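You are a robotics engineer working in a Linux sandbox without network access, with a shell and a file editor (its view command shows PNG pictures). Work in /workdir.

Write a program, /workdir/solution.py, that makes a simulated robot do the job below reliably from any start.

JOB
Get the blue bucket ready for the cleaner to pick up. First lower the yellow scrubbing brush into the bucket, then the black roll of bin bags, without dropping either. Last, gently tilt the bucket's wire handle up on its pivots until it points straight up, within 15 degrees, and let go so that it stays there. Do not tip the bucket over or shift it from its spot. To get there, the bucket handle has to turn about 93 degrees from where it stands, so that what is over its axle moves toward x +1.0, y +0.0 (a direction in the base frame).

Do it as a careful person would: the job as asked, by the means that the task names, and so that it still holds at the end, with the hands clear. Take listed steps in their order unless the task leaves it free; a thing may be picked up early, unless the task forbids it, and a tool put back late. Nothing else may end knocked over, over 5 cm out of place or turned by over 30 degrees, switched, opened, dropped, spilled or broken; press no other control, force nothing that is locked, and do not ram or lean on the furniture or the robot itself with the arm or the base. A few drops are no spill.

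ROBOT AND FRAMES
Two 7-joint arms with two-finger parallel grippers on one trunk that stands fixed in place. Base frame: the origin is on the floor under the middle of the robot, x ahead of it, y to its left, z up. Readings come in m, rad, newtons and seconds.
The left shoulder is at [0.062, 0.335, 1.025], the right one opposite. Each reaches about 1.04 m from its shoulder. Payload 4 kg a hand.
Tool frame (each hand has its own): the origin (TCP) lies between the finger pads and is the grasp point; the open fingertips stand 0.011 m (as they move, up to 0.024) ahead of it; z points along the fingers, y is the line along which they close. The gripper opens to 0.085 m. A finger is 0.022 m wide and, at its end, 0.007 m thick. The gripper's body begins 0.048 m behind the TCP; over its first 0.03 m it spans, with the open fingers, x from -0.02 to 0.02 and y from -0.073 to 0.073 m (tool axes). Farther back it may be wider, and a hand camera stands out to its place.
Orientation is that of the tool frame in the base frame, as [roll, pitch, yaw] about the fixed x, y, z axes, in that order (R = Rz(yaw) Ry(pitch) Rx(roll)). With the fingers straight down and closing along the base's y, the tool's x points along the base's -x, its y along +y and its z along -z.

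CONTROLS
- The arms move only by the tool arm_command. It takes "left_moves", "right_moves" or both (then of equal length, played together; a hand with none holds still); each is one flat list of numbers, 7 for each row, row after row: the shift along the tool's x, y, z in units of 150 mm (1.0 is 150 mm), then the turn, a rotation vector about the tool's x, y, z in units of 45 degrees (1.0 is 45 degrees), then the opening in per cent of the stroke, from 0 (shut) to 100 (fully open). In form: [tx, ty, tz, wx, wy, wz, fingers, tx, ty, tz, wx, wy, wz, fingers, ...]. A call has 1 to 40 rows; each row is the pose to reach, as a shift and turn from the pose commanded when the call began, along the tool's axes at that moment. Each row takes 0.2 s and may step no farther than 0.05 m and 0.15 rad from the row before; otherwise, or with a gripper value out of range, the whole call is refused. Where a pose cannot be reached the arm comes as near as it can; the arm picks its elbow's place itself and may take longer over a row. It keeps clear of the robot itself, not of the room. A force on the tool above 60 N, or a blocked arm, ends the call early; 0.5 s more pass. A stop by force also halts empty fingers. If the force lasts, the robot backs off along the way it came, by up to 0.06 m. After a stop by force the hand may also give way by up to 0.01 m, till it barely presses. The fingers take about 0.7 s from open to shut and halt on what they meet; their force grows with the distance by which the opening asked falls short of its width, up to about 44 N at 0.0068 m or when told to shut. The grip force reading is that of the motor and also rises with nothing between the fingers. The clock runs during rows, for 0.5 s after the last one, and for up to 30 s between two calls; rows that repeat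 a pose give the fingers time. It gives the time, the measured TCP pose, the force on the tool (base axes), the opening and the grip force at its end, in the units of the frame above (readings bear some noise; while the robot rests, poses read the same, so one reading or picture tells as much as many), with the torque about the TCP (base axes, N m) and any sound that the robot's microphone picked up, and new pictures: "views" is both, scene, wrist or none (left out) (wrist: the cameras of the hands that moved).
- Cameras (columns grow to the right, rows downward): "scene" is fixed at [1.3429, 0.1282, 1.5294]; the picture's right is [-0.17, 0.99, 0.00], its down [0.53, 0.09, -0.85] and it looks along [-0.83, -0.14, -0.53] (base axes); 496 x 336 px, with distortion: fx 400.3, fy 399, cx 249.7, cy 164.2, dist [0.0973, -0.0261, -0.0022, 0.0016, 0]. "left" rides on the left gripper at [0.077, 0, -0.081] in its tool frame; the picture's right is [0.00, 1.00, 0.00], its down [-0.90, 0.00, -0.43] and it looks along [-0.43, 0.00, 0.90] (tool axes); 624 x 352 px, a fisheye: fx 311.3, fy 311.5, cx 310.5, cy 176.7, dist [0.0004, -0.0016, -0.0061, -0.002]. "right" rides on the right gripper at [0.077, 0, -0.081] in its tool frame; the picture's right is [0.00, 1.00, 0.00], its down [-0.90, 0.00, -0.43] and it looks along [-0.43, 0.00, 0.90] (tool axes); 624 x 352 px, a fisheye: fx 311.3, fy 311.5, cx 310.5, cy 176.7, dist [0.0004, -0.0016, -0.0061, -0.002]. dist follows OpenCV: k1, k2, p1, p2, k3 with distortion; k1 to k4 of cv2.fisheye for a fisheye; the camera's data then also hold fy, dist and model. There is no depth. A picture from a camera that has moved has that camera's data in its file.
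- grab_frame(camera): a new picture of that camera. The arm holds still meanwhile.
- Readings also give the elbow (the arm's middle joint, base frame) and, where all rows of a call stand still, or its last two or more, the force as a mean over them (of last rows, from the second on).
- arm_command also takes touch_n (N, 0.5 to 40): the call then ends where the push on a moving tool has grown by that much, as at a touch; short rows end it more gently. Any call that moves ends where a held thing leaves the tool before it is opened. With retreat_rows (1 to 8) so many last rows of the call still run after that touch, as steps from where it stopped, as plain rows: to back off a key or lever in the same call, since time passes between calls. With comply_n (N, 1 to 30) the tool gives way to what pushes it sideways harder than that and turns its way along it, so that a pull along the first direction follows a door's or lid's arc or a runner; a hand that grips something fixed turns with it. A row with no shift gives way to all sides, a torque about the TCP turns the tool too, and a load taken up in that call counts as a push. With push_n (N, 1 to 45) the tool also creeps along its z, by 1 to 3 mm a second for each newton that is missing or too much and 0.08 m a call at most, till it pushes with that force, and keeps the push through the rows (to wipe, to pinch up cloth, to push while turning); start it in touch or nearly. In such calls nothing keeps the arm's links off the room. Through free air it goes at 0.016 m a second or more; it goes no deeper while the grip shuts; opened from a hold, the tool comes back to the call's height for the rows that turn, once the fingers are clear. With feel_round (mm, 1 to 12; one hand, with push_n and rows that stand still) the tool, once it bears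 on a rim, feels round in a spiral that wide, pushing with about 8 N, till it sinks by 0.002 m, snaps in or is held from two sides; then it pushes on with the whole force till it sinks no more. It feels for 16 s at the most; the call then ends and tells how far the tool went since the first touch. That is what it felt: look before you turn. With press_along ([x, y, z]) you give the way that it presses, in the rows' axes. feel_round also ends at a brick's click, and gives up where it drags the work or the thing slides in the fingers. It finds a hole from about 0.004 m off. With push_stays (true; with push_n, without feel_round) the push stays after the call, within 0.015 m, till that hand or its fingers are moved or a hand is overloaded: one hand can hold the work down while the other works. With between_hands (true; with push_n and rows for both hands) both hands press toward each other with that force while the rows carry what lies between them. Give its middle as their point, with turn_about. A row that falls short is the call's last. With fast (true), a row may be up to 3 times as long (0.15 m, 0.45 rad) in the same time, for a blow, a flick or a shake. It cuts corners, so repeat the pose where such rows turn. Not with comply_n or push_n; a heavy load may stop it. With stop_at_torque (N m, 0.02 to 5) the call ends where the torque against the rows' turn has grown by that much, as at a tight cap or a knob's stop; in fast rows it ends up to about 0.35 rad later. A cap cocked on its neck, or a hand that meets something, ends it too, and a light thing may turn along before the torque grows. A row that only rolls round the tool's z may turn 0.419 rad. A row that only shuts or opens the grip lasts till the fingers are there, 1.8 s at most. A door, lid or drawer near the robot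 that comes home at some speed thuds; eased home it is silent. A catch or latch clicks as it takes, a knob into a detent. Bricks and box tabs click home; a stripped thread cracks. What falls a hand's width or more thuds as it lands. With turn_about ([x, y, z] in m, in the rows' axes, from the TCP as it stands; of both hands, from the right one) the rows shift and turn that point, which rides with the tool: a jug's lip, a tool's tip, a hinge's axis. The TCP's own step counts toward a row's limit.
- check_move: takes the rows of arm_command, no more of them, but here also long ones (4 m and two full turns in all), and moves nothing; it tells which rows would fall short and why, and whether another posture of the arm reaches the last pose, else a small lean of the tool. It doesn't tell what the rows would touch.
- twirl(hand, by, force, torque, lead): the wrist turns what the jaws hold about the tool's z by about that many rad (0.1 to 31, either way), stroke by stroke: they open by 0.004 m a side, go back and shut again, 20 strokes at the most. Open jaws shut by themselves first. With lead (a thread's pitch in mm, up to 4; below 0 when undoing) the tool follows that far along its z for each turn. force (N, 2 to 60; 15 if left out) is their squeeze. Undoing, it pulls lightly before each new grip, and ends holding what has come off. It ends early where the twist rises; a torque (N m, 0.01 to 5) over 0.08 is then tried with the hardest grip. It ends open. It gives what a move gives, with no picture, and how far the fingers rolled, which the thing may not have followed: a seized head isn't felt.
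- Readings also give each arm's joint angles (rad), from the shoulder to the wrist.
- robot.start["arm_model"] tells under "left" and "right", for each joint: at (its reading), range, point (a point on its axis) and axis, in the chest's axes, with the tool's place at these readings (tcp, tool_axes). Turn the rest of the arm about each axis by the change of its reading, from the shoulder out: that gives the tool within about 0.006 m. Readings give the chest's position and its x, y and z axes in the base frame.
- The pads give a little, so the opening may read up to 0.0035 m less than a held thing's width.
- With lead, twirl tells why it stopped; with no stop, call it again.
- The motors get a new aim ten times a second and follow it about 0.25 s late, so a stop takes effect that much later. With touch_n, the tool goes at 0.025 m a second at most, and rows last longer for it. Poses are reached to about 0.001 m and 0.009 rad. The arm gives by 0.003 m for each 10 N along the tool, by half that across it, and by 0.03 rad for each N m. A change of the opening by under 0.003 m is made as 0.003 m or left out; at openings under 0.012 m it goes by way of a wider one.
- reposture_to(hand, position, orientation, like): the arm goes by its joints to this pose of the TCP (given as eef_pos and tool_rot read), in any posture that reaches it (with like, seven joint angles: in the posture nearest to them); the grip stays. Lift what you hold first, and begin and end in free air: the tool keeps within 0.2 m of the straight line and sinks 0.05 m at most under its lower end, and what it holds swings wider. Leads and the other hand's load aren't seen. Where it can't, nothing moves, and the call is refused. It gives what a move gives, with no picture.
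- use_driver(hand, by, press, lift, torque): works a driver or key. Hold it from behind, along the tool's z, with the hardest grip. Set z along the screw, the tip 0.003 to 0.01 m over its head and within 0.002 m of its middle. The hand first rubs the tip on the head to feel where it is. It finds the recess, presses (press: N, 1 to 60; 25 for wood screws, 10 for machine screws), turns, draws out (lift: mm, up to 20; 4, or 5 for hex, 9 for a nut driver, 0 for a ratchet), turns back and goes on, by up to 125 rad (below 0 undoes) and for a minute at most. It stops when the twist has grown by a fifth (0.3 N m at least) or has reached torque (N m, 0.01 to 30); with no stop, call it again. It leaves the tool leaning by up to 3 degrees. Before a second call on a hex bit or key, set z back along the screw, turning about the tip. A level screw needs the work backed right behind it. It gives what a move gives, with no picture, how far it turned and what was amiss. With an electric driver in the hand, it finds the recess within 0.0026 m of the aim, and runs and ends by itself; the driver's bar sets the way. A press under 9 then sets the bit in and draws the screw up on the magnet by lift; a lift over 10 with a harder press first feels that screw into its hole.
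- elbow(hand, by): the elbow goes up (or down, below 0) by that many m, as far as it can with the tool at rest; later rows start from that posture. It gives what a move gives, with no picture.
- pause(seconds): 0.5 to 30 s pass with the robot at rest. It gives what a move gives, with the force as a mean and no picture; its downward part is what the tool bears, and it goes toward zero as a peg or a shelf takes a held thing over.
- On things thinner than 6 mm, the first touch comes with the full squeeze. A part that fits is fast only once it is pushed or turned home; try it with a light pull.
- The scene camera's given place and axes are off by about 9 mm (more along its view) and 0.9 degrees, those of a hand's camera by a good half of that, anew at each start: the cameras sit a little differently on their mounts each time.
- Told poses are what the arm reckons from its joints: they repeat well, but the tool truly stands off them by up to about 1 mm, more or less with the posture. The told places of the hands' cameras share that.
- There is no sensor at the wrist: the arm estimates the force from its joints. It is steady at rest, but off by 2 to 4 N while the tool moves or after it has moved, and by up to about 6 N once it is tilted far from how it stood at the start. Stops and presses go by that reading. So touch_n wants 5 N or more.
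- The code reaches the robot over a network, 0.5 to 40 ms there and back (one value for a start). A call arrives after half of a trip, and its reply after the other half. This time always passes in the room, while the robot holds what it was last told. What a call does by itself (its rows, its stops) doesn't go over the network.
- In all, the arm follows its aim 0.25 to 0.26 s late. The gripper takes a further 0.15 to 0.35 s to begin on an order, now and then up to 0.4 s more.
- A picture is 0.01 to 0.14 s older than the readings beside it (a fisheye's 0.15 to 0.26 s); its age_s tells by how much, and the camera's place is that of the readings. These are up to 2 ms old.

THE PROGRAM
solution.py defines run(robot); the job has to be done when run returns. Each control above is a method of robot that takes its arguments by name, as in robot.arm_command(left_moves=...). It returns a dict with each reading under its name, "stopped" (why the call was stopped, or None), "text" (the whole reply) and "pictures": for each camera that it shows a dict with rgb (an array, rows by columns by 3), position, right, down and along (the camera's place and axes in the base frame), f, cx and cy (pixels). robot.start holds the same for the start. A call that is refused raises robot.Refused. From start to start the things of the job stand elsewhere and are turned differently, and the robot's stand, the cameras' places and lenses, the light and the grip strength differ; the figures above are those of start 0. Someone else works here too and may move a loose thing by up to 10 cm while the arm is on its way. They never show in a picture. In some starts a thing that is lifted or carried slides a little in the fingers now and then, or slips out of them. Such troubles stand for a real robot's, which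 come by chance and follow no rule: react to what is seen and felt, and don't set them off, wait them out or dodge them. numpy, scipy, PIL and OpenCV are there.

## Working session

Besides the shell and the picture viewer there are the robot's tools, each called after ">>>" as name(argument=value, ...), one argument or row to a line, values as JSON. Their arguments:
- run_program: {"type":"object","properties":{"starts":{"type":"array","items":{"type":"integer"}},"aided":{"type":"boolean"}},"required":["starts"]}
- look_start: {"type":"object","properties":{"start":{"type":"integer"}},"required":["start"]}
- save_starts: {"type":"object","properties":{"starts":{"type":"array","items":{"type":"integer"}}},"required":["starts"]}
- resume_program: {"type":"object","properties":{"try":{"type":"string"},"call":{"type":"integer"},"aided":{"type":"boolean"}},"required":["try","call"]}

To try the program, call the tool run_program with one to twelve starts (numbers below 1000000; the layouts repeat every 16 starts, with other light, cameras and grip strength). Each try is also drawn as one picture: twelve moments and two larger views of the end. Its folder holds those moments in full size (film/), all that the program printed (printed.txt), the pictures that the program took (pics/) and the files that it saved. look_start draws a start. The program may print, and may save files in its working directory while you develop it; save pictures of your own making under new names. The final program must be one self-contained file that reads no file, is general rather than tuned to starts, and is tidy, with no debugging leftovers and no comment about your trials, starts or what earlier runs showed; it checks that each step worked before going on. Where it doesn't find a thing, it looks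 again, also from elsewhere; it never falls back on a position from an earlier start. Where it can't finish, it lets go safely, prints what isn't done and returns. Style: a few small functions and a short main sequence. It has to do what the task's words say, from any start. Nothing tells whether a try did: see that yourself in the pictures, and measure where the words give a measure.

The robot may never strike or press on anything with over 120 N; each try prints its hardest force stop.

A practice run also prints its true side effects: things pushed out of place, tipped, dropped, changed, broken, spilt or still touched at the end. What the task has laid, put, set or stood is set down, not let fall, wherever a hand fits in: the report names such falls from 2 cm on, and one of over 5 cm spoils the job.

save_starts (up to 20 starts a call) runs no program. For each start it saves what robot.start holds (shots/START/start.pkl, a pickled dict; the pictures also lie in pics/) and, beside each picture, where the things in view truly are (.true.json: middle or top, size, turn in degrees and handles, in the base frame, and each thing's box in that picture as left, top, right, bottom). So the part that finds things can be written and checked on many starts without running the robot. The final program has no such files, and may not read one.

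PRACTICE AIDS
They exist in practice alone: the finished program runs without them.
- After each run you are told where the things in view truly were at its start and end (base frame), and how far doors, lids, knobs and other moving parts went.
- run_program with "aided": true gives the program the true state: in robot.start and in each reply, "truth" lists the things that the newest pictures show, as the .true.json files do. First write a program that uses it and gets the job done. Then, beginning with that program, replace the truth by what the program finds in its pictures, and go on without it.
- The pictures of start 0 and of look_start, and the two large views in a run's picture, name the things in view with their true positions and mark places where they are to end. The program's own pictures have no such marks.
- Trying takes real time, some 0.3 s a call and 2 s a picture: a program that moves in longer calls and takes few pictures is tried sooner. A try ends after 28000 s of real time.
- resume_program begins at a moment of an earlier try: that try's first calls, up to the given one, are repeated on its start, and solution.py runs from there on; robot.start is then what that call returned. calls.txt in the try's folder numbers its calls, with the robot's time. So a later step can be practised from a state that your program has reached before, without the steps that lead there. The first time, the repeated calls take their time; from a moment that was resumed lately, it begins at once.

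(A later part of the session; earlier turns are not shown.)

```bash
        poses = [refine(self, pose, [picture], doubt, widest=widest)
                 for pose in self.guesses(picture, levels) for widest in (10, 32)]
        return max(((match(self, pose, [picture]), pose) for pose in poses if within_range(pose)),
                   key=lambda found: found[0], default=(0, None))

    def clearance(self, points):
        """Least distance of each set of points from the thing's box."""
        local = apply(np.linalg.inv(self.pose), points) - self.middle
        return (np.abs(local) - np.ptp(self.points, axis=0) / 2).max(axis=-1).min(axis=-1)


def within_range(pose):
    return 0.3 < pose[0, 3] < 1.0 and abs(pose[1, 3]) < 0.9


class Bucket(Thing):
    """Its x points to the spout, and the handle's pivots lie along its y."""

    name, colour = "bucket", "blue"

    def __init__(self):
        tube = np.arange(-90, 91, 45) * DEG
        lip = rings(0.1335 + 0.005 * np.cos(tube), BUCKET_TOP - 0.005 + 0.005 * np.sin(tube), 72)
        lip[:, :2] *= 1 + 0.072 * np.exp(-(np.arctan2(lip[:, 1:2], lip[:, :1]) / (15 * DEG)) ** 2)
        super().__init__([lip, rings([FLOOR_RADIUS + 0.002, MOUTH_RADIUS + 0.002], [0, BUCKET_TOP - 0.01], 48)])
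        self.middle, self.contents = BUCKET_TOP / 2 * UP, []

    @property
    def headroom(self):
        """The height at which a hand passes freely."""
        return self.foot[2] + BUCKET_TOP + 0.09

    def clearance(self, points, inside=False):
        """Least distance of each set of points from the wall, or outside it also from the resting handle."""
        local = points - self.foot
        radius, over = np.hypot(local[..., 0], local[..., 1]), local[..., 2] - BUCKET_TOP
        wall = np.interp(over, [-BUCKET_TOP, 0], [FLOOR_RADIUS, MOUTH_RADIUS])
        gap = wall - radius if inside else radius - wall - np.interp(over, [-0.06, -0.04], [0.003, 0.03])
        return np.where((gap > 0) & (over > 0), np.hypot(gap, over), np.maximum(gap, over)).min(axis=-1)


class Brush(Thing):
    name, colour, turns = "brush", "yellow", np.arange(0, 360, 20) * DEG
    width, aperture = 0.026, 0.044

    def __init__(self):
        side = [(-0.081, 0.016), (-0.079, 0.021), (-0.074, 0.024), (0.038, 0.031), (0.06, 0.023), (0.081, 0.004)]
        plate = np.array([(x, s * y, z) for x, y in side for s in (1, -1) for z in (0.023, 0.033)])
        section = rings(1, 0, 12)[:, [2, 0, 1]] * (0, 0.0125, 0.009)
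        arch = [(-0.075, 0.062, 0.7), (-0.07, 0.07, 0.9), (-0.055, 0.075, 1),
                (0.035, 0.075, 1), (0.05, 0.07, 0.9), (0.058, 0.062, 0.7)]
        bar = np.vstack([section * size + (x, 0, z) for x, z, size in arch])
        posts = [rings(0.01, [0.035, 0.065], 8) + (x, 0, 0) for x in (-0.066, 0.05)]
        bristles = plate * (0.9, 0.8, 0) + 0.0005 * UP
        super().__init__([plate, bar, *posts])
        self.points = np.vstack([self.points, bristles])
        self.middle = 0.042 * UP

    def grasps(self, arm):
        """Costs and tool poses across the handle; the wrist tilts toward the robot, away from things behind."""
        point = apply(self.pose, [-0.005, 0, 0.083])
        for yaw in bearing(self.pose[:3, 0]) + np.array([0, np.pi]):
            for roll in np.arange(-25, 26, 5) * DEG:
                axes = tool_axes(yaw, 0.33, roll)
                cost = 0.5 * abs(roll) + 3 * max(0.27 - axes[0, 2], 0) + 0.1 * abs(wrap(yaw - arm.facing(point)))
                yield cost, frame(point, axes)

    def berth(self, lane):
        """Where on the bucket's floor it should go, leaving room toward `lane`, and the tool's yaw there."""
        return -0.018 * heading(lane), lane - np.pi / 2


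class Roll(Thing):
    name, colour, view_aside = "roll of bin bags", "black", 0.22
    width, aperture = 2 * ROLL_RADIUS, STROKE

    def __init__(self):
        end = rings(ROLL_RADIUS - np.array([0.002, 0, 0]), [0, 0.003, (ROLL_LENGTH - BAND_WIDTH) / 2])
        band = rings(ROLL_RADIUS, (ROLL_LENGTH + np.array([-1, 1]) * BAND_WIDTH) / 2)
        super().__init__([end, end * (1, 1, -1) + ROLL_LENGTH * UP], [band])

    def guesses(self, picture, levels):
        """The places on the counter where the picture shows two black ends with a light band between them."""
        x, y = np.meshgrid(np.arange(0.3, 1.0, 0.006), np.arange(-0.9, 0.9, 0.006))
        feet = np.stack([x, y, np.full(x.shape, levels[0])], axis=-1)
        front = unit((picture.place[:3, 3] - feet) * (1, 1, 0))

        def black(height, forward, aside):
            points = feet + height * UP + ROLL_RADIUS * (forward * front + aside * np.cross(UP, front))
            return picture.read("black", picture.project(points))

        ends = np.min([black(h, 0.9, s) for h in (0.015, 0.04, 0.15, 0.175) for s in (-0.4, 0.4)], axis=0)
        band = np.median([black(h, 0.9, s) for h in (0.066, 0.095, 0.124) for s in (-0.4, 0.4)], axis=0)
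        flanks = np.mean([black(h, 0, s) for h in (0.03, 0.16) for s in (-1.5, 1.5)], axis=0)
        score = np.nan_to_num(np.minimum(ends - band, ends - flanks + 0.3))
        peaks = (score == ndimage.maximum_filter(score, 9)) & (score > 0.25)
        return [frame(foot) for foot in feet[peaks][np.argsort(-score[peaks])[:3]]]

    def grasps(self, arm):
        point = self.foot + (ROLL_LENGTH - 0.03) * UP
        for twist in np.arange(-90, 91, 10) * DEG:
            yield 0.2 * abs(twist), frame(point, tool_axes(arm.facing(point) + twist, 0.52))

    def berth(self, lane):
        return 0.057 * heading(lane), lane - 0.25


class Grip(Thing):
    """The white grip on the bucket's wire handle; its frame is the handle's, with z from the pivots to the grip."""

    name, colour = "handle", "white"

    def __init__(self):
        ends = np.array([-1, -0.9, 0.9, 1]) * GRIP_LENGTH / 2
        super().__init__([rings(GRIP_RADIUS * np.array([0.6, 1, 1, 0.6]), ends, 12)[:, [0, 2, 1]] + HANDLE_RADIUS * UP])


# ---------------------------------------------------------------- arms

class Arm:
    def __init__(self, robot, side):
        self.robot, self.side, self.reply = robot, side, robot.start
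        self.outward = 1 if side == "left" else -1
        self.shoulder = np.add(robot.start["chest position"], robot.start["arm_model"][side]["point"][1])
        self.aperture, self.mount, self.parked = STROKE, np.zeros(6), False

    @property
    def pose(self):
        axes = Rotation.from_euler("xyz", self.reply[self.side + "_tool_rot"]).as_matrix()
        return frame(self.reply[self.side + "_eef_pos"], axes)

    @property
    def opening(self):
        return self.reply[self.side + "_opening"]

    def facing(self, point):
        return bearing(point - self.shoulder)

    def holds(self, thing):
        return self.aperture == 0 and abs(self.opening - thing.width) < 0.006

    def reaches(self, pose):
        """Whether the wrist is in range, and its bend within limits with the elbow up."""
        wrist = apply(pose, -WRIST_TO_TCP * UP) - self.shoulder
        span = np.linalg.norm(wrist)
        if not 0.28 < span < UPPER_ARM + FOREARM - 0.015:
            return False
        dip = np.arccos((span ** 2 + FOREARM ** 2 - UPPER_ARM ** 2) / (2 * span * FOREARM))
        slope = np.arcsin(wrist[2] / span) - dip
        forearm = np.cos(slope) * heading(bearing(wrist)) + np.sin(slope) * UP
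        return forearm @ pose[:3, 2] > np.cos(1.9)

    def leaned(self, pose, about):
        """The pose, swung about a point of the tool just as far as reach demands."""
        pivot = apply(pose, about)
        axis = heading(self.facing(pivot) - np.pi / 2)
        for angle in sorted(np.arange(-30, 60), key=abs):
            swung = frame(pivot, turn(angle * DEG * axis)) @ shifted(pose, -pivot)
            if self.reaches(swung):
                return swung
        return pose

    def swing_twist(self, pose):
        """Splits an attitude so that blending never turns the wrist through its stop."""
        normal = np.cross(-UP, pose[:3, 2])
        swing = normal / np.sinc(np.arccos(np.clip(-pose[2, 2], -1, 1)) / np.pi)
        ahead = self.facing(pose[:3, 3])
        return np.append(swing, ahead + wrap(bearing(turn(-swing) @ pose[:3, 0]) - ahead))

    def route(self, poses, about):
        """Reachable poses that carry a point of the tool straight from each pose to the next."""
        route = []
        for a, b in zip(poses, poses[1:]):
            start, end = (np.append(apply(p, about), self.swing_twist(p)) for p in (a, b))
            count = 1 + int(np.linalg.norm((end - start) * [1, 1, 1, 0.2, 0.2, 0.2, 0.2]) / 0.02)
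            for state in np.linspace(start, end, count + 1)[1:]:
                axes = turn(state[3:6]) @ tool_axes(state[6])
                route.append(self.leaned(frame(state[:3] - axes @ about, axes), about))
        return route

    def go(self, *poses, about=np.zeros(3), step=0.035, **options):
        """Moves through the poses, easing in and out, at most `step` a row. False if it was stopped."""
        route = [self.pose] + self.route([self.pose, *poses], about)
        turns = [Rotation.from_matrix(a[:3, :3].T @ b[:3, :3]).as_rotvec() for a, b in zip(route, route[1:])]
        shifts = np.diff([pose[:3, 3] for pose in route], axis=0)
        cost = np.hypot(np.linalg.norm(shifts, axis=1) / step, np.linalg.norm(turns, axis=1) / min(0.12, 5 * step))
        marks = np.append(0, np.cumsum(cost + 1e-6))
        count = int(marks[-1]) + 3
        paces = np.minimum(np.minimum(np.arange(count), np.arange(count)[::-1]) + 1, 3)
        rows = []
        for place in np.interp(np.cumsum(paces) / paces.sum() * marks[-1], marks, np.arange(len(marks))):
            i = min(int(place), len(turns) - 1)
            part = place - i
            rows.append(frame(route[i][:3, 3] + part * shifts[i], route[i][:3, :3] @ turn(part * turns[i])))
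        self.parked = False
        return all(self.play(rows[i:i + 40], **options) for i in range(0, len(rows), 40))

    def play(self, poses, **options):
        back, moves = np.linalg.inv(self.pose), []
        for pose in poses:
            change = back @ pose
            moves += [*change[:3, 3] / 0.15, *Rotation.from_matrix(change[:3, :3]).as_rotvec() / (np.pi / 4),
                      100 * self.aperture / STROKE]
        self.reply = self.robot.arm_command(**{self.side + "_moves": [float(m) for m in moves]}, **options)
        return not self.reply["stopped"] and np.linalg.norm(self.pose[:3, 3] - poses[-1][:3, 3]) < 0.01

    def set_fingers(self, aperture):
        self.aperture = min(aperture, STROKE)
        self.play([self.pose] * 5)

    def travel(self, pose, height):
        """Goes to a pose by way of that height."""
        return self.go(raised(self.pose, height), raised(pose, height), pose)

    def park(self, height=0.0):
        if not self.parked:
            self.parked = self.travel(frame(self.shoulder + (0.33, 0.15 * self.outward, 0.17), tool_axes(0, 0.3)), height)

    def look(self):
        self.reply = self.robot.pause(seconds=0.5)
        return Picture(self.robot.grab_frame(camera=self.side)["pictures"][self.side], self)

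    def look_at(self, point, distance, twist=0.0, lean=0.45):
        """A picture from above with the point in its middle."""
        about, ahead = CAMERA_AT + distance * CAMERA_ALONG, self.facing(point)
        axes = turn(lean * heading(ahead - np.pi / 2)) @ tool_axes(ahead + twist)
        pose = self.leaned(frame(point - axes @ about, axes), about)
        self.travel(pose, min(pose[2, 3], self.shoulder[2] + 0.1))
        return self.look()


def take_turn(arms, arm):
    """Moves the other arm out of the way."""
    for other in arms:
        if other is not arm:
            other.park(other.shoulder[2] + 0.1)
    return arm


def arm_for(arms, point):
    return take_turn(arms, min(arms, key=lambda arm: np.linalg.norm(point - arm.shoulder)))


# ---------------------------------------------------------------- finding

def find(arms, thing, levels):
    """Looks from above where the thing was last or the fixed camera shows it, then all along the counter."""
    scene = Picture(arms[0].robot.grab_frame(camera="scene")["pictures"]["scene"])
    quality, hint = thing.locate(scene, levels)
    spots = [pose[:3, 3] for pose in (thing.pose, hint if quality > 0.4 else None) if pose is not None]
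    spots += [np.array([x, y, np.median(levels)]) for x in (0.68, 0.55) for y in (0.35, -0.35, 0.0, 0.6, -0.6)]
    for _ in range(len(spots) + 2):
        spot = spots.pop(0)
        spots.append(spot + (0.05, 0.1, 0))
        arm = arm_for(arms, spot)
        picture = arm.look_at(spot + (0, thing.view_aside * arm.outward, BUCKET_TOP), 0.3)
        quality, pose = thing.locate(picture, levels)
        near = quality > 0.4 and np.linalg.norm((pose[:3, 3] - spot)[:2]) < 0.15
        if near and quality > 0.6:
            thing.pose = pose
            return
        if quality > 0.4 and not near:
            spots.insert(0, pose[:3, 3])
    raise Unfinished(f"the {thing.name} was not found")


def survey(arm, bucket):
    """Views the rim from several sides, which gives the bucket's pose and the hand camera's true mount."""
    rim, pictures = bucket.foot + BUCKET_TOP * UP, []
    for distance, twist, lean in [(0.36, -1.3, 0.45), (0.3, 0, 0.95), (0.25, 0, 0.45), (0.31, 1.3, 0.45)]:
        pictures.append(arm.look_at(rim, distance, twist * arm.outward, lean))
    pose = refine(bucket, bucket.pose, pictures, ANY_HEIGHT, CAMERA_MOUNT)
    pose = max((pose @ nudge([0, 0, 0, 0, 0, a]) for a in np.arange(0, 360, 10) * DEG),
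               key=lambda turned: match(bucket, turned, pictures, within=1))
    bucket.pose = refine(bucket, pose, pictures, ANY_HEIGHT, CAMERA_MOUNT, widest=8)
    return match(bucket, bucket.pose, pictures) > 0.8


def find_bucket(arms, bucket):
    for _ in range(3):
        find(arms, bucket, np.arange(0.5, 1.0, 0.02))
        if all(survey(take_turn(arms, arm), bucket) for arm in arms):
            return
    raise Unfinished("the bucket's rim was not seen clearly")


def track(thing, picture):
    """Updates the pose of a standing thing. Returns how far it has moved; infinity if it is lost from sight."""
    pose = refine(thing, thing.pose, [picture], ON_COUNTER)
    quality = match(thing, pose, [picture])
    if quality < 0.75:
        quality, pose = max((quality, pose), thing.locate(picture, [thing.foot[2]]), key=lambda found: found[0])
    if quality < 0.55:
        return np.inf
    before, thing.pose = thing.pose, pose
    return np.linalg.norm(apply(pose, thing.points) - apply(before, thing.points), axis=1).max()


# ---------------------------------------------------------------- brush and roll

def choose_grasp(arm, thing, bucket):
    outline = hand_outline(thing.aperture)

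    def worth(option):
        cost, pose = option
        gap = bucket.clearance(apply(pose, outline) + np.multiply.outer([0, 0.04, 0.08], UP)[:, None]).min()
        return 30 * min(gap, 0.03) - cost - 10 * (gap < 0.003)

    options = [(cost, pose) for cost, pose in thing.grasps(arm) if arm.reaches(shifted(pose, 0.02 * UP))]
    if not options or worth(max(options, key=worth)) < -5:
        raise Unfinished(f"the hand cannot get at the {thing.name}")
    return max(options, key=worth)[1]


def pick_up(arm, thing, bucket):
    """Closes in on the thing, following it if it moves, and grips it. False if it is lost from sight or missed."""
    arm.set_fingers(thing.aperture)
    height = bucket.headroom
    for _ in range(8):
        grasp = choose_grasp(arm, thing, bucket)
        hover = shifted(grasp, 0.035 * UP) @ frame(-0.04 * UP)
        arm.travel(hover, height)
        moved = track(thing, arm.look())
        if moved < 0.008:
            grasp = choose_grasp(arm, thing, bucket)
            if arm.go(grasp @ frame(-0.04 * UP), grasp, step=0.01, touch_n=8) and track(thing, arm.look()) < 0.008:
                arm.set_fingers(0)
                if arm.holds(thing):
                    return True
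                arm.set_fingers(thing.aperture)
            arm.go(arm.pose @ frame(-0.04 * UP), hover, step=0.015)
        if np.isinf(moved):
            break
        height = hover[2, 3] + 0.03
    return False


def choose_berth(arm, thing, held, bucket, lane):
    """The tool's pose that sets the thing on the bucket's floor with room for it and for the hand."""
    offset, yaw = thing.berth(lane)
    outline = np.vstack([hand_outline(thing.width + 0.018), apply(held, thing.points)])
    grid = np.array([(x, y, 0) for x in np.arange(-0.12, 0.12, 0.006) for y in np.arange(-0.12, 0.12, 0.006)])
    spots = (offset + grid)[np.linalg.norm(offset + grid, axis=1) < 0.07]
    grasp, options = np.linalg.inv(held), []
    for twist in np.arange(-60, 61, 15) * DEG:
        level = frame(bucket.foot + BUCKET_FLOOR * UP, turn((yaw + twist - bearing(grasp[:3, 0])) * UP)) @ grasp
        points = apply(level, outline) + spots[:, None]
        gaps = np.min([bucket.clearance(points, inside=True)] + [t.clearance(points) for t in bucket.contents], axis=0)
        for spot, gap in zip(spots, gaps):
            pose = shifted(level, spot)
            worth = min(gap, 0.012) - 0.15 * np.linalg.norm(spot - offset) - 0.004 * abs(twist)
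            options.append((worth - 0.02 * (not arm.reaches(pose)), pose))
    return max(options, key=lambda option: option[0])[1]


def set_down(arm, thing, goal, about):
    """Lowers the held thing until it stands on something, and lets go. False if that happens far from the goal."""
    arm.go(shifted(goal, -0.008 * UP), about=about, step=0.003, touch_n=6)
    if arm.pose[2, 3] > goal[2, 3] + 0.03:
        return False
    arm.set_fingers(thing.width + 0.018)
    return True


def lower_in(arms, arm, thing, bucket):
    """Carries the gripped thing into the bucket, or else back to its place. Ends with the hand open and high."""
    pick, lane = arm.pose, (arms[0].facing(bucket.foot) + np.pi / 2 + arms[1].facing(bucket.foot)) / 2
    held = np.linalg.inv(pick) @ thing.pose
    held[1, 3] -= apply(held, apply(np.linalg.inv(thing.pose), choose_grasp(arm, thing, bucket)[:3, 3]))[1]
    about, lift = held[:3, 3], (BUCKET_TOP + 0.05) * UP
    carried = arm.go(shifted(pick, lift), about=about, step=0.025)
    for _ in range(4):
        if not (carried and arm.holds(thing)):
            break
        goal = choose_berth(arm, thing, held, bucket, lane)
        above = shifted(goal, lift + 0.7 * (bucket.foot - apply(goal, about)) * (1, 1, 0))
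        if not arm.go(above, about=about, step=0.025) or 0.006 < track(bucket, arm.look()) < np.inf:
            continue
        placed = (arm.go(shifted(goal, 0.11 * UP), shifted(goal, 0.04 * UP), about=about, step=0.025)
                  and set_down(arm, thing, goal, about))
        if placed:
            thing.pose = arm.pose @ held
        arm.go(shifted(arm.pose, 0.07 * UP), above, about=about, step=0.025)
        if placed:
            return
    if arm.holds(thing):
        arm.go(shifted(pick, lift), shifted(pick, 0.04 * UP), about=about, step=0.025)
        set_down(arm, thing, pick, about)
    arm.set_fingers(thing.aperture)
    arm.go(raised(arm.pose, bucket.headroom))


def lies_in(arm, thing, bucket):
    """Whether a look into the bucket shows the thing there."""
    picture = arm.look_at(bucket.foot + BUCKET_TOP * UP, 0.27)
    mouth = picture.project(bucket.foot + np.array([(x, y, BUCKET_TOP) for x in np.arange(-0.12, 0.12, 0.003)
                                                    for y in np.arange(-0.12, 0.12, 0.003) if np.hypot(x, y) < 0.115]))
    yellow, blue = picture.read("yellow", mouth), picture.read("blue", mouth)
    shown = yellow > 0.35 if thing.colour == "yellow" else (yellow < 0.1) & (np.abs(blue) < 0.2)
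    if thing.colour == "yellow":
        quality, pose = thing.locate(picture, [bucket.foot[2] + BUCKET_FLOOR])
        thing.pose = pose if quality > 0.6 else thing.pose
    return shown.mean() > 0.012


def put_in(arms, thing, bucket):
    for _ in range(4):
        find(arms, thing, [bucket.foot[2]])
        arm = arm_for(arms, thing.foot)
        if pick_up(arm, thing, bucket):
            lower_in(arms, arm, thing, bucket)
            arm.aperture = STROKE
            if lies_in(arm, thing, bucket):
                bucket.contents.append(thing)
                return
    raise Unfinished(f"the {thing.name} did not get into the bucket")


# ---------------------------------------------------------------- handle

def handle_angle(pictures, bucket):
    """How far the handle leans from upright toward the side opposite the spout; None if its grip is not seen."""
    grip = Grip()

    def pose(angle):
        return bucket.pose @ nudge([0, 0, PIVOT_HEIGHT, 0, -angle, 0])

    quality, angle = max((match(grip, pose(a), pictures, within=3), a) for a in np.arange(-100, 101) * DEG)
    return angle if quality > 0.4 else None


def nudging_pose(bucket, angle, pitch, skew, flip, push, gap, depth):
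    """The open fingers reach `depth` past the grip at that angle; the one that pushes is `gap` away from it."""
    out = -bucket.pose[:3, 0]
    grip = bucket.foot + PIVOT_HEIGHT * UP + HANDLE_RADIUS * (np.sin(angle) * out + np.cos(angle) * UP)
    inward, across = -np.cos(pitch) * out - np.sin(pitch) * UP, -np.sin(pitch) * out + np.cos(pitch) * UP
    axes = np.transpose([np.cross(flip * across, inward), flip * across, inward]) @ turn([0, skew, 0])
    return frame(grip + push * across * (0.03 - GRIP_RADIUS - gap) + depth * inward - fingertip(0.06) * axes[:, 2], axes)


def plan_sweep(arm, bucket, angle):
    """Poses that bring a finger behind the grip, sweep it up to the vertical and draw back."""
    options, push = [], np.sign(angle)
    for flip, low, high, top in itertools.product((1, -1), np.arange(-20, 21, 5) * DEG,
                                                  np.arange(-50, 51, 10) * DEG, np.array([65, 55, 45]) * DEG):
        def pose(at, gap=0.0, back=0.0):
            pitch, skew = (np.interp(at, [0, 93 * DEG], ends) for ends in ([top, 35 * DEG], [high, low]))
            depth = np.interp(at, [50 * DEG, 70 * DEG], [0.018, 0.008]) - back
            return nudging_pose(bucket, at, pitch, skew, flip, push, gap, depth)

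        poses = [pose(angle, 0.006, 0.08), pose(angle, 0.006), *map(pose, np.linspace(angle, 0, 16)),
                 pose(0, 0.012), pose(0, 0.012, 0.05)]
        if all(map(arm.reaches, poses[:-1])):
            twist = max(abs(arm.swing_twist(p)[3] - arm.facing(p[:3, 3])) for p in (poses[0], poses[-1]))
            options.append((3 * abs(low) + 0.5 * abs(high) - top + 0.5 * twist, poses))
    if not options:
        raise Unfinished("the handle is out of reach")
    return min(options, key=lambda option: option[0])[1]


def raise_handle(arms, bucket):
    arm = arm_for(arms, bucket.foot - 0.3 * bucket.pose[:3, 0])
    track(bucket, arm.look_at(bucket.foot + BUCKET_TOP * UP, 0.27))
    angle, over = 93 * DEG, bucket.foot[2] + PIVOT_HEIGHT + HANDLE_RADIUS + 0.06
    for _ in range(3):
        ready, behind, *sweep, free, back = plan_sweep(arm, bucket, angle)
        arm.aperture = 0.06
        arm.travel(ready, over)
        seen = handle_angle([arm.look()], bucket)
        if seen is None:
            raise Unfinished("the handle's grip was not found")
        if abs(seen - angle) < 4 * DEG:
            if arm.go(behind, step=0.01, touch_n=8) and arm.go(*sweep, step=0.005, touch_n=8):
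                arm.go(free, back, step=0.01)
            arm.go(arm.pose @ frame(-0.05 * UP), step=0.01)
            arm.robot.pause(seconds=2)
            seen = handle_angle([arm.look()], bucket)
            if seen is not None and abs(seen) < 7 * DEG:
                return
        angle = angle if seen is None else seen
    raise Unfinished("the handle does not stand upright")


# ---------------------------------------------------------------- the job

def run(robot):
    arms, bucket = [Arm(robot, "left"), Arm(robot, "right")], Bucket()
    steps = [("find the bucket", lambda: find_bucket(arms, bucket)),
             ("put the brush in", lambda: put_in(arms, Brush(), bucket)),
             ("put the roll in", lambda: put_in(arms, Roll(), bucket)),
             ("stand the handle up", lambda: raise_handle(arms, bucket))]
    try:
        while steps:
            steps[0][1]()
            steps.pop(0)
        print("Done: brush and roll are in the bucket, and its handle stands upright.")
    except (Unfinished, robot.Refused) as trouble:
        print(f"Not done: {', '.join(name for name, _ in steps)} ({trouble}).")
    for arm in arms:
        arm.park(arm.shoulder[2] + 0.17)
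E
cat > wrap.py <<'E'


# ================================================================ development logging
import pickle, time, sys, traceback
LOG, TR, T0 = [], {}, [0]
np.set_printoptions(precision=3, suppress=True, linewidth=200)
OUT = []
def say(*a):
    OUT.append(' '.join(str(x) for x in a))
def _who():
    f = sys._getframe(2); names = []
    while f:
        if f.f_code.co_name in ('find', 'survey', 'pick_up', 'lower_in', 'lies_in', 'raise_handle', 'set_down', 'park', 'put_back', 'carry'):
            t = f.f_locals.get('thing'); names.append(f.f_code.co_name + (':' + t.name[:5] if t is not None else ''))
        f = f.f_back
    return names[0] if names else ''
def _truth(r):
    for t in r.get('truth', []): TR[t['name']] = t
_play = Arm.play
def play(self, poses, **o):
    ok = _play(self, poses, **o); r = self.reply; _truth(r)
    e = self.pose[:3, 3] - poses[-1][:3, 3]
    extra = [(k, v) for k, v in r.items() if 'reach' in k or 'sound' in k or 'heard' in k]
    say(self.side[0], _who(), 't', r['t'], 'n', len(poses), 'p', self.pose[:3, 3], 'err', np.round(e * 1000).astype(int), 'op', self.opening, 'F', r[self.side + '_contact_force'], 'q', np.round(r[self.side + '_joint angles'], 1).tolist(), (r['stopped'] or '')[:110], extra or '', '' if ok else 'NOT-OK')
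    LOG.append(dict({k: v for k, v in r.items() if k != 'pictures'}, tag=_who(), side=self.side, goal=poses[-1], ok=ok, options=o))
    return ok
Arm.play = play
_pinit = Picture.__init__
def pinit(self, data, arm=None):
    _pinit(self, data, arm)
    if arm: _truth(arm.reply)
    rec = dict({k: v for k, v in (arm.reply if arm else {}).items() if k != 'pictures'}, tag=_who(), side=arm.side if arm else 'scene', mount=self.mount.copy(), truth=list(TR.values()))
    rec['pics'] = {rec['side']: dict(data, rgb=cv2.imencode('.png', data['rgb'])[1].tobytes())}
    LOG.append(rec); say('   picture', sum('pics' in r for r in LOG) - 1, rec['side'], rec['tag'])
Picture.__init__ = pinit
NAME = {'brush': 'scrubbing brush', 'bucket': 'bucket', 'roll of bin bags': 'banded roll of bin bags'}
def _err(thing, pose):
    t = TR.get(NAME[thing.name])
    if pose is None: return ''
    s = f'{pose[:3, 3]} yaw {bearing(pose[:3, 0]) / DEG:.0f}'
    if t is None: return s
    c = TR['bucket handle']['pivot'] if thing.name == 'bucket' and 'bucket handle' in TR else t['centre']
    return s + f" err {np.round((pose[:3, 3] - [*c[:2], t['foot_top_z'][0]]) * 1000, 1)} true yaw {t['yaw']} tilt {t['tilt']}"
_locate = Thing.locate
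def locate(self, picture, levels):
    t = time.process_time(); q, p = _locate(self, picture, levels)
    say('   locate', self.name, round(q, 2), _err(self, p), 'cpu', round(time.process_time() - t, 1)); return q, p
Thing.locate = locate
_track = track
def track(thing, picture, *a, **k):
    m = _track(thing, picture, *a, **k)
    say('   track', thing.name, 'moved', round(m, 4), 'q', round(match(thing, thing.pose, [picture]), 2), _err(thing, thing.pose)); return m
_survey = survey
def survey(arm, bucket):
    ok = _survey(arm, bucket); say('   survey', ok, _err(bucket, bucket.pose), arm.mount * 1000); return ok
_lies = lies_in
def lies_in(*a):
    ok = _lies(*a); say('   lies_in', ok); return ok
_angle = handle_angle
def handle_angle(*a):
    v = _angle(*a); say('   handle', None if v is None else round(v / DEG, 1), 'true', TR.get('bucket handle', {}).get('now')); return v
_run = run
def run(robot):
    _truth(robot.start)
    try:
        _run(robot)
    except Exception:
        say(traceback.format_exc()); print(traceback.format_exc()[-900:])
    finally:
        pickle.dump(LOG, open('log.pkl', 'wb')); open('log.txt', 'w').write('\n'.join(OUT) + '\n')
E
cat > mk.sh <<'E'
#!/bin/bash
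cd /workdir/dev; cat main.py "$@" > ../solution.py; python3 -m py_compile ../solution.py && rm -rf ../__pycache__
E
chmod +x mk.sh; ./mk.sh wrap.py
cat > off.py <<'E'
exec(open('/workdir/dev/main.py').read())
import pickle,glob,time
from data import shots
from cam import montage,plot
np.set_printoptions(precision=3,suppress=True,linewidth=200)
RUNS=sorted(glob.glob('/workdir/runs/006_*'))+['/workdir/runs/005_start%d'%k for k in (1,2,3,5,9)]
class FA:
    def __init__(s,r,side,mount):
        s.mount=mount; s.opening=r[side+'_opening']; s.pose=frame(r[side+'_eef_pos'],Rotation.from_euler('xyz',r[side+'_tool_rot']).as_matrix())
def pics(d,tag=None,cam=None,mount=None):
    out=[]
    for p,t,r in shots(d,tag,cam):
        c=p['cam']
        P=Picture(p,FA(r,c,mount if mount is not None else r['mount'].copy()) if c!='scene' else None); P.rgb=p['rgb']; P.truth=t; P.reply=r; P.cam=c; out.append(P)
    return out
def tpose(T,name):
    t=T[name]; return frame([*t['centre'][:2],t['foot_top_z'][0]],turn(t['yaw']*DEG*UP))
def tbucket(T):
    h=T['bucket handle']; p=np.array(h['pivot']); return frame([*p[:2],0.72],turn((bearing(h['axis'])+np.pi/2)*UP))
def draw(P,thing,pose,z=1,span=6):
    im=P.rgb.copy(); hid=P.hidden; e=hid^ndimage.binary_erosion(hid,border_value=1); im[e]=(255,0,255)
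    im=cv2.resize(im,None,fx=z,fy=z,interpolation=cv2.INTER_CUBIC)
    if pose is None: return im
    pts,n,o=P.edges(thing,pose,span)
    for u,oo in zip(P.project(pts),o): cv2.circle(im,tuple(np.int32((u+0.5)*z)),1,(0,255,0) if abs(oo)<=2 else (255,0,0) if oo==oo else (0,0,255),-1)
    return im
BUCKET,BRUSH,ROLL,GRIP=Bucket(),Brush(),Roll(),Grip()
BN,RN='scrubbing brush','banded roll of bin bags'
E
cat > t4.py <<'E'
from off import *
import json
for s in range(20):
    st=pickle.load(open(f'../shots/{s}/start.pkl','rb')); P=Picture(st['pictures']['scene'])
    T={t['name']:t for t in json.load(open(f'../shots/{s}/pics/000_scene.true.json'))['things']}
    o=[s]
    for th,n,lv in ((BUCKET,'bucket',np.arange(0.5,1,0.02)),(BRUSH,BN,[0.72]),(ROLL,RN,[0.72])):
        t0=time.time(); q,p=th.locate(P,lv)
        o+=[round(q,2),None if p is None or n not in T else np.round((p[:3,3]-[*T[n]['centre'][:2],0.72])*1000).astype(int),round(time.time()-t0,1),'|']
    print(*o)
E
python3 t4.py
```

```text
0 0.98 [27 -8 20] 0.1 | 1.0 [ 7 -7  0] 0.1 | 0.89 [  8 -19   0] 0.1 |
1 1.0 [  0 -31 -23] 0.3 | 0.97 [ 2 -8  0] 0.2 | 0.42 [10 41  0] 0.1 |
2 0.96 [  9 -17  28] 0.1 | 1.0 [-12  -7   0] 0.1 | 0.89 [-10 -27   0] 0.1 |
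3 0.98 [  3 -15  16] 0.3 | 0.98 [ 7 -3  0] 0.1 | 0.2 [105 569   0] 0.1 |
4 0.97 [1 3 6] 0.1 | 0.64 [-6  2  0] 0.1 | 0.85 [ 0 -1  0] 0.1 |
5 1.0 [ 8  5 11] 0.3 | 0.5 [ 9 24  0] 0.3 | 0.72 [4 9 0] 0.1 |
6 0.86 [  6 -19  -1] 0.1 | 1.0 [ 10 -21   0] 0.2 | 0.88 [  0 -24   0] 0.1 |
7 0.98 [-16  17 -14] 0.2 | 1.0 [-19  21   0] 0.3 | 0.88 [-15  38   0] 0.1 |
8 1.0 [-16  -8 -12] 0.3 | 1.0 [-13   4   0] 0.2 | 0.29 [-219  886    0] 0.1 |
9 0.95 [-6 -4  6] 0.1 | 1.0 [-15  -3   0] 0.1 | 0.9 [-11  -4   0] 0.1 |
10 0.92 [ 10 -13   1] 0.3 | 1.0 [ 16 -17   0] 0.2 | 0.44 [-322  480    0] 0.1 |
11 0.97 [ 0 -8 -8] 0.3 | 1.0 [-2 -5  0] 0.3 | 0.68 [ 2 -1  0] 0.1 |
12 0.96 [-16 -12  -1] 0.4 | 1.0 [-17 -19   0] 0.3 | 0.59 [-13 -11   0] 0.1 |
13 0.93 [ -9 -14 -10] 0.1 | 1.0 [-12 -12   0] 0.2 | 0.88 [-6 -8  0] 0.1 |
14 0.98 [-16 -10   5] 0.2 | 1.0 [-18 -11   0] 0.2 | 0.79 [-22 -19   0] 0.1 |
15 1.0 [ 5 -5 17] 0.2 | 1.0 [-3 20  0] 0.3 | 0.32 [-339  146    0] 0.1 |
16 0.94 [-18 -21   3] 0.1 | 1.0 [-19 -22   0] 0.1 | 0.93 [-23 -25   0] 0.1 |
17 0.99 [ 2  9 -6] 0.2 | 1.0 [-1 12  0] 0.2 | 0.86 [ 6 19  0] 0.1 |
18 0.95 [16  1  4] 0.1 | 0.97 [14  2  0] 0.1 | 0.86 [11  6  0] 0.1 |
19 0.98 [-2 -8  4] 0.3 | 0.86 [-8 -1  0] 0.3 | 0.54 [ 0 -4  0] 0.1 |
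```

>>> run_program(
  starts=[0,2],
  aided=true,
)

```text
start 0: the program ran to its end; ended at 210 s after 103 calls; force stops 0; side effects: none; picture: runs/008_start0/film.png
truly, at the start (base frame, m): scrubbing brush middle [0.633, 0.334, 0.762], turned 141.0 degrees; bucket middle [0.72, 0.0, 0.852], turned -90.0 degrees; banded roll of bin bags middle [0.744, -0.293, 0.815], turned 52.0 degrees; bucket handle middle [0.587, 0.0, 0.958], turned to 93.0 degrees (shut 93.0, open -93.0)
truly, at the end (base frame, m): scrubbing brush middle [0.709, -0.014, 0.766], turned 136.0 degrees; bucket middle [0.72, 0.0, 0.852], turned -90.0 degrees; banded roll of bin bags middle [0.763, 0.04, 0.819], turned 80.0 degrees; bucket handle middle [0.722, 0.0, 1.098], turned to -0.9 degrees (shut 93.0, open -93.0)
truly, parts that move: bucket handle turns from 93 (shut) to -93 (open) degrees: 93 at the start, -0.9 to 93 on the way, -0.9 at the end; stamp drawer slides from 0 (shut) to 380 (open) mm: 0 at the start, 0 to 0 on the way, 0 at the end; label drawer slides from 0 (shut) to 380 (open) mm: 0 at the start, 0 to 0 on the way, 0 at the end; punnet drawer slides from 0 (shut) to 380 (open) mm: 0 at the start, 0 to 0 on the way, 0 at the end; emergency stop slides from 0 (shut) to 7 (open) mm: 0 at the start, 0 to 0 on the way, 0 at the end; inspection light switch turns from 0 (shut) to 90 (open) degrees: 0 at the start, 0 to 0 on the way, 0 at the end; tare key slides from 0 (shut) to 2 (open) mm: -0 at the start, -0 to -0 on the way, -0 at the end; scale power key slides from 0 (shut) to 2 (open) mm: -0 at the start, -0 to -0 on the way, -0 at the end
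Done: brush and roll are in the bucket, and its handle stands upright.

start 2: the program ran to its end; ended at 210 s after 106 calls; force stops 0; side effects: none; picture: runs/008_start2/film.png
truly, at the start (base frame, m): scrubbing brush middle [0.638, 0.387, 0.762], turned -128.0 degrees; bucket middle [0.623, -0.015, 0.852], turned 179.0 degrees; banded roll of bin bags middle [0.642, -0.448, 0.815], turned 34.0 degrees; bucket handle middle [0.625, 0.118, 0.958], turned to 93.0 degrees (shut 93.0, open -93.0)
truly, at the end (base frame, m): scrubbing brush middle [0.61, -0.029, 0.766], turned 132.0 degrees; bucket middle [0.623, -0.015, 0.852], turned 179.0 degrees; banded roll of bin bags middle [0.665, 0.024, 0.819], turned 74.0 degrees; bucket handle middle [0.623, -0.016, 1.098], turned to -0.4 degrees (shut 93.0, open -93.0)
truly, parts that move: bucket handle turns from 93 (shut) to -93 (open) degrees: 93 at the start, -0.4 to 93 on the way, -0.4 at the end; stamp drawer slides from 0 (shut) to 380 (open) mm: 0 at the start, 0 to 0 on the way, 0 at the end; label drawer slides from 0 (shut) to 380 (open) mm: 0 at the start, 0 to 0 on the way, 0 at the end; print button slides from 0 (shut) to 3 (open) mm: -0 at the start, -0 to -0 on the way, -0 at the end; punnet drawer slides from 0 (shut) to 380 (open) mm: 0 at the start, 0 to 0 on the way, 0 at the end; tare key slides from 0 (shut) to 2 (open) mm: -0 at the start, -0 to -0 on the way, -0 at the end; scale power key slides from 0 (shut) to 2 (open) mm: -0 at the start, -0 to -0 on the way, -0 at the end; inspection light switch turns from 0 (shut) to 90 (open) degrees: 0 at the start, 0 to 0 on the way, 0 at the end
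Done: brush and roll are in the bucket, and its handle stands upright.
```

```bash
cd /workdir; cut -c1-200 runs/008_start0/log.txt
```

```text
   picture 0 scene find:bucke
   locate bucket 0.98 [ 0.747 -0.008  0.739] yaw 14 err [26.7 -7.5 19.5] true yaw -90.0 tilt 0 cpu 0.1
l park t 6.9 n 31 p [0.392 0.485 1.194] err [ 0  0 -1] op 0.0851 F [-1.0, -1.7, -0.4] q [-0.2, -0.1, 0.4, 1.5, -0.1, 1.5, 0.5]   
r find:bucke t 13.1 n 28 p [ 0.706 -0.027  1.195] err [0 0 0] op 0.0851 F [1.3, -0.2, 0.2] q [0.5, 0.7, 0.3, 0.5, -0.3, 1.5, 0.1]   
   picture 1 right find:bucke
   locate bucket 1.0 [ 0.724 -0.006  0.734] yaw -0 err [ 4.4 -6.2 13.5] true yaw -90.0 tilt 0 cpu 0.3
r park t 18.8 n 19 p [ 0.392 -0.484  1.196] err [-1  1  1] op 0.0851 F [-0.8, 1.0, 0.5] q [0.2, -0.1, 0.6, 1.5, -0.1, 1.5, 0.5]   
l survey t 24.1 n 24 p [ 0.613 -0.033  1.228] err [0 0 1] op 0.0851 F [-2.6, -2.8, -0.6] q [0.6, 0.6, -0.2, 0.5, 0.2, 1.6, 1.1]   
   picture 2 left survey
l survey t 28.6 n 15 p [0.616 0.05  1.152] err [1 0 1] op 0.0851 F [-1.2, -2.7, -1.5] q [0.4, 0.2, -0.0, 1.7, -0.1, 0.3, 0.1]   
   picture 3 left survey
l survey t 31.6 n 7 p [0.693 0.009 1.141] err [ 0  0 -1] op 0.0851 F [-2.9, -1.6, -1.4] q [0.5, 0.7, 0.0, 0.7, -0.0, 1.3, 0.0]   
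   picture 4 left survey
l survey t 35.9 n 14 p [0.685 0.076 1.184] err [0 1 1] op 0.0851 F [-3.0, -1.7, -1.0] q [0.4, 0.6, 0.2, 0.7, -0.2, 1.4, -1.1]   
   picture 5 left survey
   survey True [ 0.721 -0.001  0.72 ] yaw 1 err [ 1.2 -1.  -0.1] true yaw -90.0 tilt 0 [-5.921  2.778 -3.332 -6.377  4.888 -5.844]
l park t 41.5 n 19 p [0.392 0.485 1.195] err [-1  0  0] op 0.0851 F [-1.5, -1.4, -0.6] q [-0.1, -0.1, 0.4, 1.5, -0.1, 1.5, 0.5]   
r survey t 46.8 n 24 p [0.609 0.027 1.214] err [-1  0  1] op 0.0851 F [-1.7, -0.9, -1.9] q [0.7, 0.6, 0.1, 0.6, -0.0, 1.5, 1.2]   
   picture 6 right survey
r survey t 51.4 n 15 p [ 0.611 -0.058  1.138] err [ 0 -1  1] op 0.0851 F [-1.2, 0.4, -1.1] q [0.7, 0.2, 0.3, 1.8, -0.3, 0.2, 0.3]   
   picture 7 right survey
r survey t 54.3 n 7 p [ 0.69  -0.017  1.127] err [ 0  0 -1] op 0.0851 F [-0.3, 0.0, 0.8] q [0.6, 0.7, 0.3, 0.8, -0.2, 1.3, 0.1]   
   picture 8 right survey
r survey t 58.6 n 14 p [ 0.68  -0.081  1.171] err [0 1 1] op 0.0851 F [-1.9, -0.2, -0.7] q [0.5, 0.6, 0.5, 0.8, -0.4, 1.4, -1.0]   
   picture 9 right survey
   survey True [ 0.72  -0.     0.722] yaw -0 err [ 0.2 -0.5  2.4] true yaw -90.0 tilt 0 [ -5.088  -2.323  10.935 -10.048  -4.779   0.098]
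   picture 10 scene find:brush
   locate brush 1.0 [0.643 0.326 0.722] yaw 141 err [10.  -7.9  2.4] true yaw 141.0 tilt 0 cpu 0.1
r park t 64.2 n 18 p [ 0.392 -0.485  1.193] err [-1  0 -1] op 0.0851 F [-0.6, -1.1, -0.4] q [0.3, -0.1, 0.7, 1.5, -0.1, 1.4, 0.5]   
l find:brush t 66.8 n 10 p [0.607 0.325 1.179] err [ 0 -2 -1] op 0.0851 F [-1.0, -2.2, -0.5] q [0.2, 0.2, 0.3, 1.3, -0.1, 1.2, 0.1]   
   picture 11 left find:brush
   locate brush 1.0 [0.634 0.333 0.722] yaw 142 err [ 1.3 -0.9  2.3] true yaw 141.0 tilt 0 cpu 0.3
l pick_up:brush t 70.5 n 5 p [0.607 0.325 1.179] err [0 0 0] op 0.044 F [-1.0, -2.1, -0.6] q [0.2, 0.2, 0.3, 1.3, -0.1, 1.2, 0.1]   
l pick_up:brush t 73.8 n 14 p [0.627 0.336 0.878] err [1 0 0] op 0.044 F [-2.3, -3.3, 0.0] q [-0.1, 0.6, 0.1, 1.7, -0.4, 0.6, 1.0]   
   picture 12 left pick_up:brush
   track brush moved 0.0029 q 0.97 [0.633 0.335 0.721] yaw 141 err [0.3 1.5 1.3] true yaw 141.0 tilt 0
l pick_up:brush t 78.6 n 10 p [0.637 0.332 0.804] err [0 0 0] op 0.044 F [-1.4, -1.3, 0.3] q [-0.1, 0.7, -0.0, 1.7, -0.4, 0.4, 1.1]   
   picture 13 left pick_up:brush
   track brush moved 0.0019 q 0.97 [0.633 0.336 0.72 ] yaw 141 err [-0.5  2.4 -0.1] true yaw 141.0 tilt 0
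l pick_up:brush t 81.6 n 5 p [0.637 0.332 0.805] err [0 0 0] op 0.0263 F [-1.0, -1.3, 0.8] q [-0.1, 0.7, -0.0, 1.7, -0.4, 0.4, 1.1]   
l lower_in:brush t 85.1 n 15 p [0.638 0.332 1.119] err [1 0 0] op 0.0263 F [-1.2, -2.8, -2.3] q [-0.0, 0.4, 0.1, 1.2, -0.2, 1.3, 0.8]   
l lower_in:brush t 89.2 n 17 p [ 0.713 -0.006  1.127] err [-1 -1  0] op 0.0263 F [-3.0, -1.9, -3.7] q [0.5, 0.8, 0.1, 0.5, -0.1, 1.4, 0.3]   
   picture 14 left lower_in:brush
   track bucket moved 0.0014 q 1.0 [0.721 0.    0.721] yaw -0 err [0.5 0.1 1.1] true yaw -90.0 tilt 0
l lower_in:brush t 93.5 n 14 p [ 0.712 -0.017  0.851] err [0 1 0] op 0.0259 F [-1.7, -2.3, -2.6] q [0.5, 1.0, 0.1, 1.0, -0.2, 0.8, 0.4]   
l set_down:brush t 97.8 n 18 p [ 0.712 -0.018  0.808] err [0 0 5] op 0.0259 F [-3.5, -2.1, -0.1] q [0.5, 1.0, 0.1, 1.0, -0.2, 0.7, 0.4] stopped in row 18 (left hand): the force on the tool changed by 
l set_down:brush t 99.7 n 5 p [ 0.711 -0.018  0.809] err [-1  0  0] op 0.044 F [-2.5, -1.7, -0.7] q [0.5, 1.0, 0.1, 1.1, -0.2, 0.7, 0.4]   
l lower_in:brush t 103.2 n 15 p [ 0.714 -0.006  1.126] err [0 0 0] op 0.044 F [-3.2, -2.3, -3.7] q [0.5, 0.8, 0.1, 0.5, -0.1, 1.4, 0.3]   
l lies_in:brush t 104.7 n 5 p [0.689 0.017 1.149] err [0 1 0] op 0.0851 F [-0.7, -3.8, -1.0] q [0.5, 0.7, 0.2, 0.7, -0.1, 1.4, 0.1]   
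   picture 15 left lies_in:brush
   locate brush 1.0 [ 0.709 -0.014  0.725] yaw 137 err [0.2 0.  1. ] true yaw 136.0 tilt 0 cpu 0.1
   lies_in True
   picture 16 scene find:roll 
   locate roll of bin bags 0.92 [ 0.754 -0.311  0.721] yaw -1 err [  9.5 -18.4   1.2] true yaw 52.0 tilt 0 cpu 0.1
l park t 110.3 n 19 p [0.39  0.483 1.195] err [-2 -1  0] op 0.0851 F [-2.0, -2.2, -2.0] q [0.0, -0.1, 0.5, 1.5, -0.1, 1.4, 0.5]   
r find:roll  t 113.2 n 12 p [ 0.72  -0.522  1.178] err [ 0 -1 -1] op 0.0851 F [-1.2, 0.7, -0.4] q [-0.1, 0.7, 0.7, 0.6, -0.6, 1.5, 0.2]   
   picture 17 right find:roll 
   locate roll of bin bags 0.07 [ 0.956 -0.029  0.721] yaw -0 err [212.  264.4   1.1] true yaw 52.0 tilt 0 cpu 0.1
r park t 117.2 n 12 p [ 0.393 -0.484  1.196] err [0 1 2] op 0.0851 F [0.5, -0.8, 0.2] q [0.2, -0.1, 0.7, 1.5, -0.1, 1.5, 0.5]   
l find:roll  t 120.1 n 11 p [0.648 0.557 1.177] err [ 1  0 -2] op 0.0851 F [-1.2, -1.1, -1.3] q [-0.1, 0.5, 0.6, 0.9, -0.4, 1.3, 0.2]   
   picture 18 left find:roll 
   locate roll of bin bags 0  cpu 0.1
l park t 123.9 n 11 p [0.392 0.483 1.194] err [ 0 -2  0] op 0.0851 F [-1.3, 0.3, -1.2] q [0.0, -0.1, 0.5, 1.5, -0.1, 1.4, 0.5]   
r find:roll  t 126.6 n 11 p [ 0.647 -0.558  1.178] err [ 0 -1 -1] op 0.0851 F [-0.1, 0.5, -1.3] q [0.0, 0.5, 0.8, 1.0, -0.5, 1.4, 0.3]   
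   picture 19 right find:roll 
   locate roll of bin bags 0.86 [ 0.747 -0.296  0.721] yaw 3 err [ 2.9 -2.6  1.1] true yaw 52.0 tilt 0 cpu 0.1
r pick_up:roll  t 129.2 n 5 p [ 0.647 -0.558  1.179] err [0 0 0] op 0.0851 F [-0.5, 0.4, -1.2] q [0.0, 0.5, 0.8, 1.0, -0.5, 1.4, 0.3]   
r pick_up:roll  t 132.7 n 15 p [ 0.727 -0.298  0.949] err [ 0 -1 -1] op 0.0851 F [-1.0, 1.1, 0.4] q [0.4, 0.6, 0.6, 1.5, -0.6, 0.6, 0.5]   
   picture 20 right pick_up:roll 
   track roll of bin bags moved 0.0059 q 1.0 [ 0.745 -0.293  0.719] yaw 9 err [ 0.5 -0.2 -0.6] true yaw 52.0 tilt 0
r pick_up:roll  t 137.4 n 10 p [ 0.745 -0.293  0.879] err [0 0 0] op 0.0851 F [-1.5, 0.5, -0.2] q [0.3, 0.8, 0.5, 1.5, -0.7, 0.5, 0.6]   
   picture 21 right pick_up:roll 
   track roll of bin bags moved 0.0022 q 0.89 [ 0.743 -0.293  0.719] yaw 6 err [-0.6 -0.3 -1.4] true yaw 52.0 tilt 0
r pick_up:roll  t 140.8 n 5 p [ 0.745 -0.293  0.879] err [0 0 0] op 0.0514 F [-0.9, 0.2, -0.2] q [0.3, 0.8, 0.5, 1.5, -0.7, 0.5, 0.6]   
r lower_in:roll  t 144.3 n 15 p [ 0.744 -0.292  1.194] err [0 1 0] op 0.0514 F [-1.0, 0.8, -2.8] q [0.3, 0.6, 0.7, 0.7, -0.5, 1.4, 0.2]   
r lower_in:roll  t 148.3 n 15 p [0.725 0.009 1.199] err [ 1  1 -1] op 0.0514 F [-0.6, 0.0, -2.2] q [0.6, 0.8, 0.5, 0.4, -0.5, 1.4, 0.2]   
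   picture 22 right lower_in:roll 
   track bucket moved 0.0032 q 0.97 [0.721 0.001 0.721] yaw -1 err [1.4 0.9 1.4] true yaw -90.0 tilt 0
r lower_in:roll  t 152.7 n 14 p [0.763 0.041 0.925] err [ 1 -1  0] op 0.0514 F [0.2, 1.3, -3.2] q [0.7, 1.0, 0.5, 0.9, -0.6, 0.9, 0.4]   
r set_down:roll  t 156.7 n 18 p [0.763 0.041 0.883] err [1 0 6] op 0.0514 F [-1.6, 1.1, -0.9] q [0.7, 1.0, 0.5, 1.0, -0.6, 0.8, 0.4] stopped in row 18 (right hand): the force on the tool changed by as
r set_down:roll  t 158.8 n 5 p [0.762 0.041 0.883] err [0 0 0] op 0.0699 F [-1.8, 1.2, 0.4] q [0.7, 1.0, 0.5, 1.0, -0.6, 0.8, 0.4]   
r lower_in:roll  t 162.3 n 15 p [0.725 0.006 1.2  ] err [ 1 -2  0] op 0.0699 F [-1.1, 0.8, 0.3] q [0.6, 0.8, 0.6, 0.4, -0.5, 1.4, 0.2]   
r lies_in:roll  t 164.1 n 5 p [ 0.69  -0.015  1.149] err [0 0 0] op 0.0847 F [1.2, -0.8, 0.7] q [0.7, 0.7, 0.6, 0.7, -0.5, 1.4, 0.2]   
   picture 23 right lies_in:roll 
   lies_in True
r park t 169.4 n 19 p [ 0.392 -0.484  1.194] err [-1  1 -1] op 0.0847 F [-1.3, 0.9, -1.3] q [0.6, -0.2, 0.9, 1.5, 0.0, 1.4, 0.4]   
l raise_handle t 173.8 n 19 p [0.69  0.018 1.149] err [ 0  1 -1] op 0.0851 F [-2.4, -3.2, -1.6] q [0.5, 0.7, 0.1, 0.7, -0.1, 1.4, 0.0]   
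   picture 24 left raise_handle
   track bucket moved 0.0052 q 1.0 [ 0.721 -0.     0.721] yaw 0 err [ 0.5 -0.5  0.7] true yaw -90.0 tilt 0
l raise_handle t 180.0 n 20 p [ 0.509 -0.003  1.021] err [ 0  0 -1] op 0.0603 F [-2.5, -0.4, -0.3] q [1.2, 0.4, 0.3, 1.9, 1.3, 0.7, -0.5]   
   picture 25 left raise_handle
   handle 92.0 true 93.0
l raise_handle t 184.9 n 10 p [ 0.576 -0.001  0.976] err [1 0 1] op 0.0603 F [-3.3, -5.1, -1.5] q [1.1, 0.5, 0.3, 1.9, 1.5, 0.6, -0.6]   
l raise_handle t 193.4 n 40 p [0.674 0.002 1.107] err [ 0  1 -1] op 0.0603 F [-4.6, -2.4, -2.5] q [0.5, 0.6, -0.2, 1.1, 0.4, 1.0, 0.8]   
l raise_handle t 197.1 n 16 p [0.74  0.001 1.121] err [ 0 -2  1] op 0.0603 F [-3.6, -3.3, -2.4] q [0.4, 0.9, -0.3, 0.4, 0.3, 1.4, 1.1]   
l raise_handle t 199.4 n 9 p [0.707 0.003 1.159] err [ 0  0 -1] op 0.0603 F [-0.6, -2.4, -3.1] q [0.4, 0.8, -0.3, 0.4, 0.3, 1.5, 1.1]   
l raise_handle t 201.6 n 8 p [0.686 0.012 1.204] err [-1  1  0] op 0.0603 F [-1.9, -2.1, -1.7] q [0.4, 0.7, -0.3, 0.5, 0.3, 1.5, 1.1]   
   picture 26 left raise_handle
   handle -1.0 true -0.9
l park t 210.3 n 23 p [0.392 0.485 1.197] err [0 0 2] op 0.0603 F [-1.4, -2.9, -2.1] q [-0.4, -0.1, 0.2, 1.5, -0.1, 1.5, 0.6]   
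```

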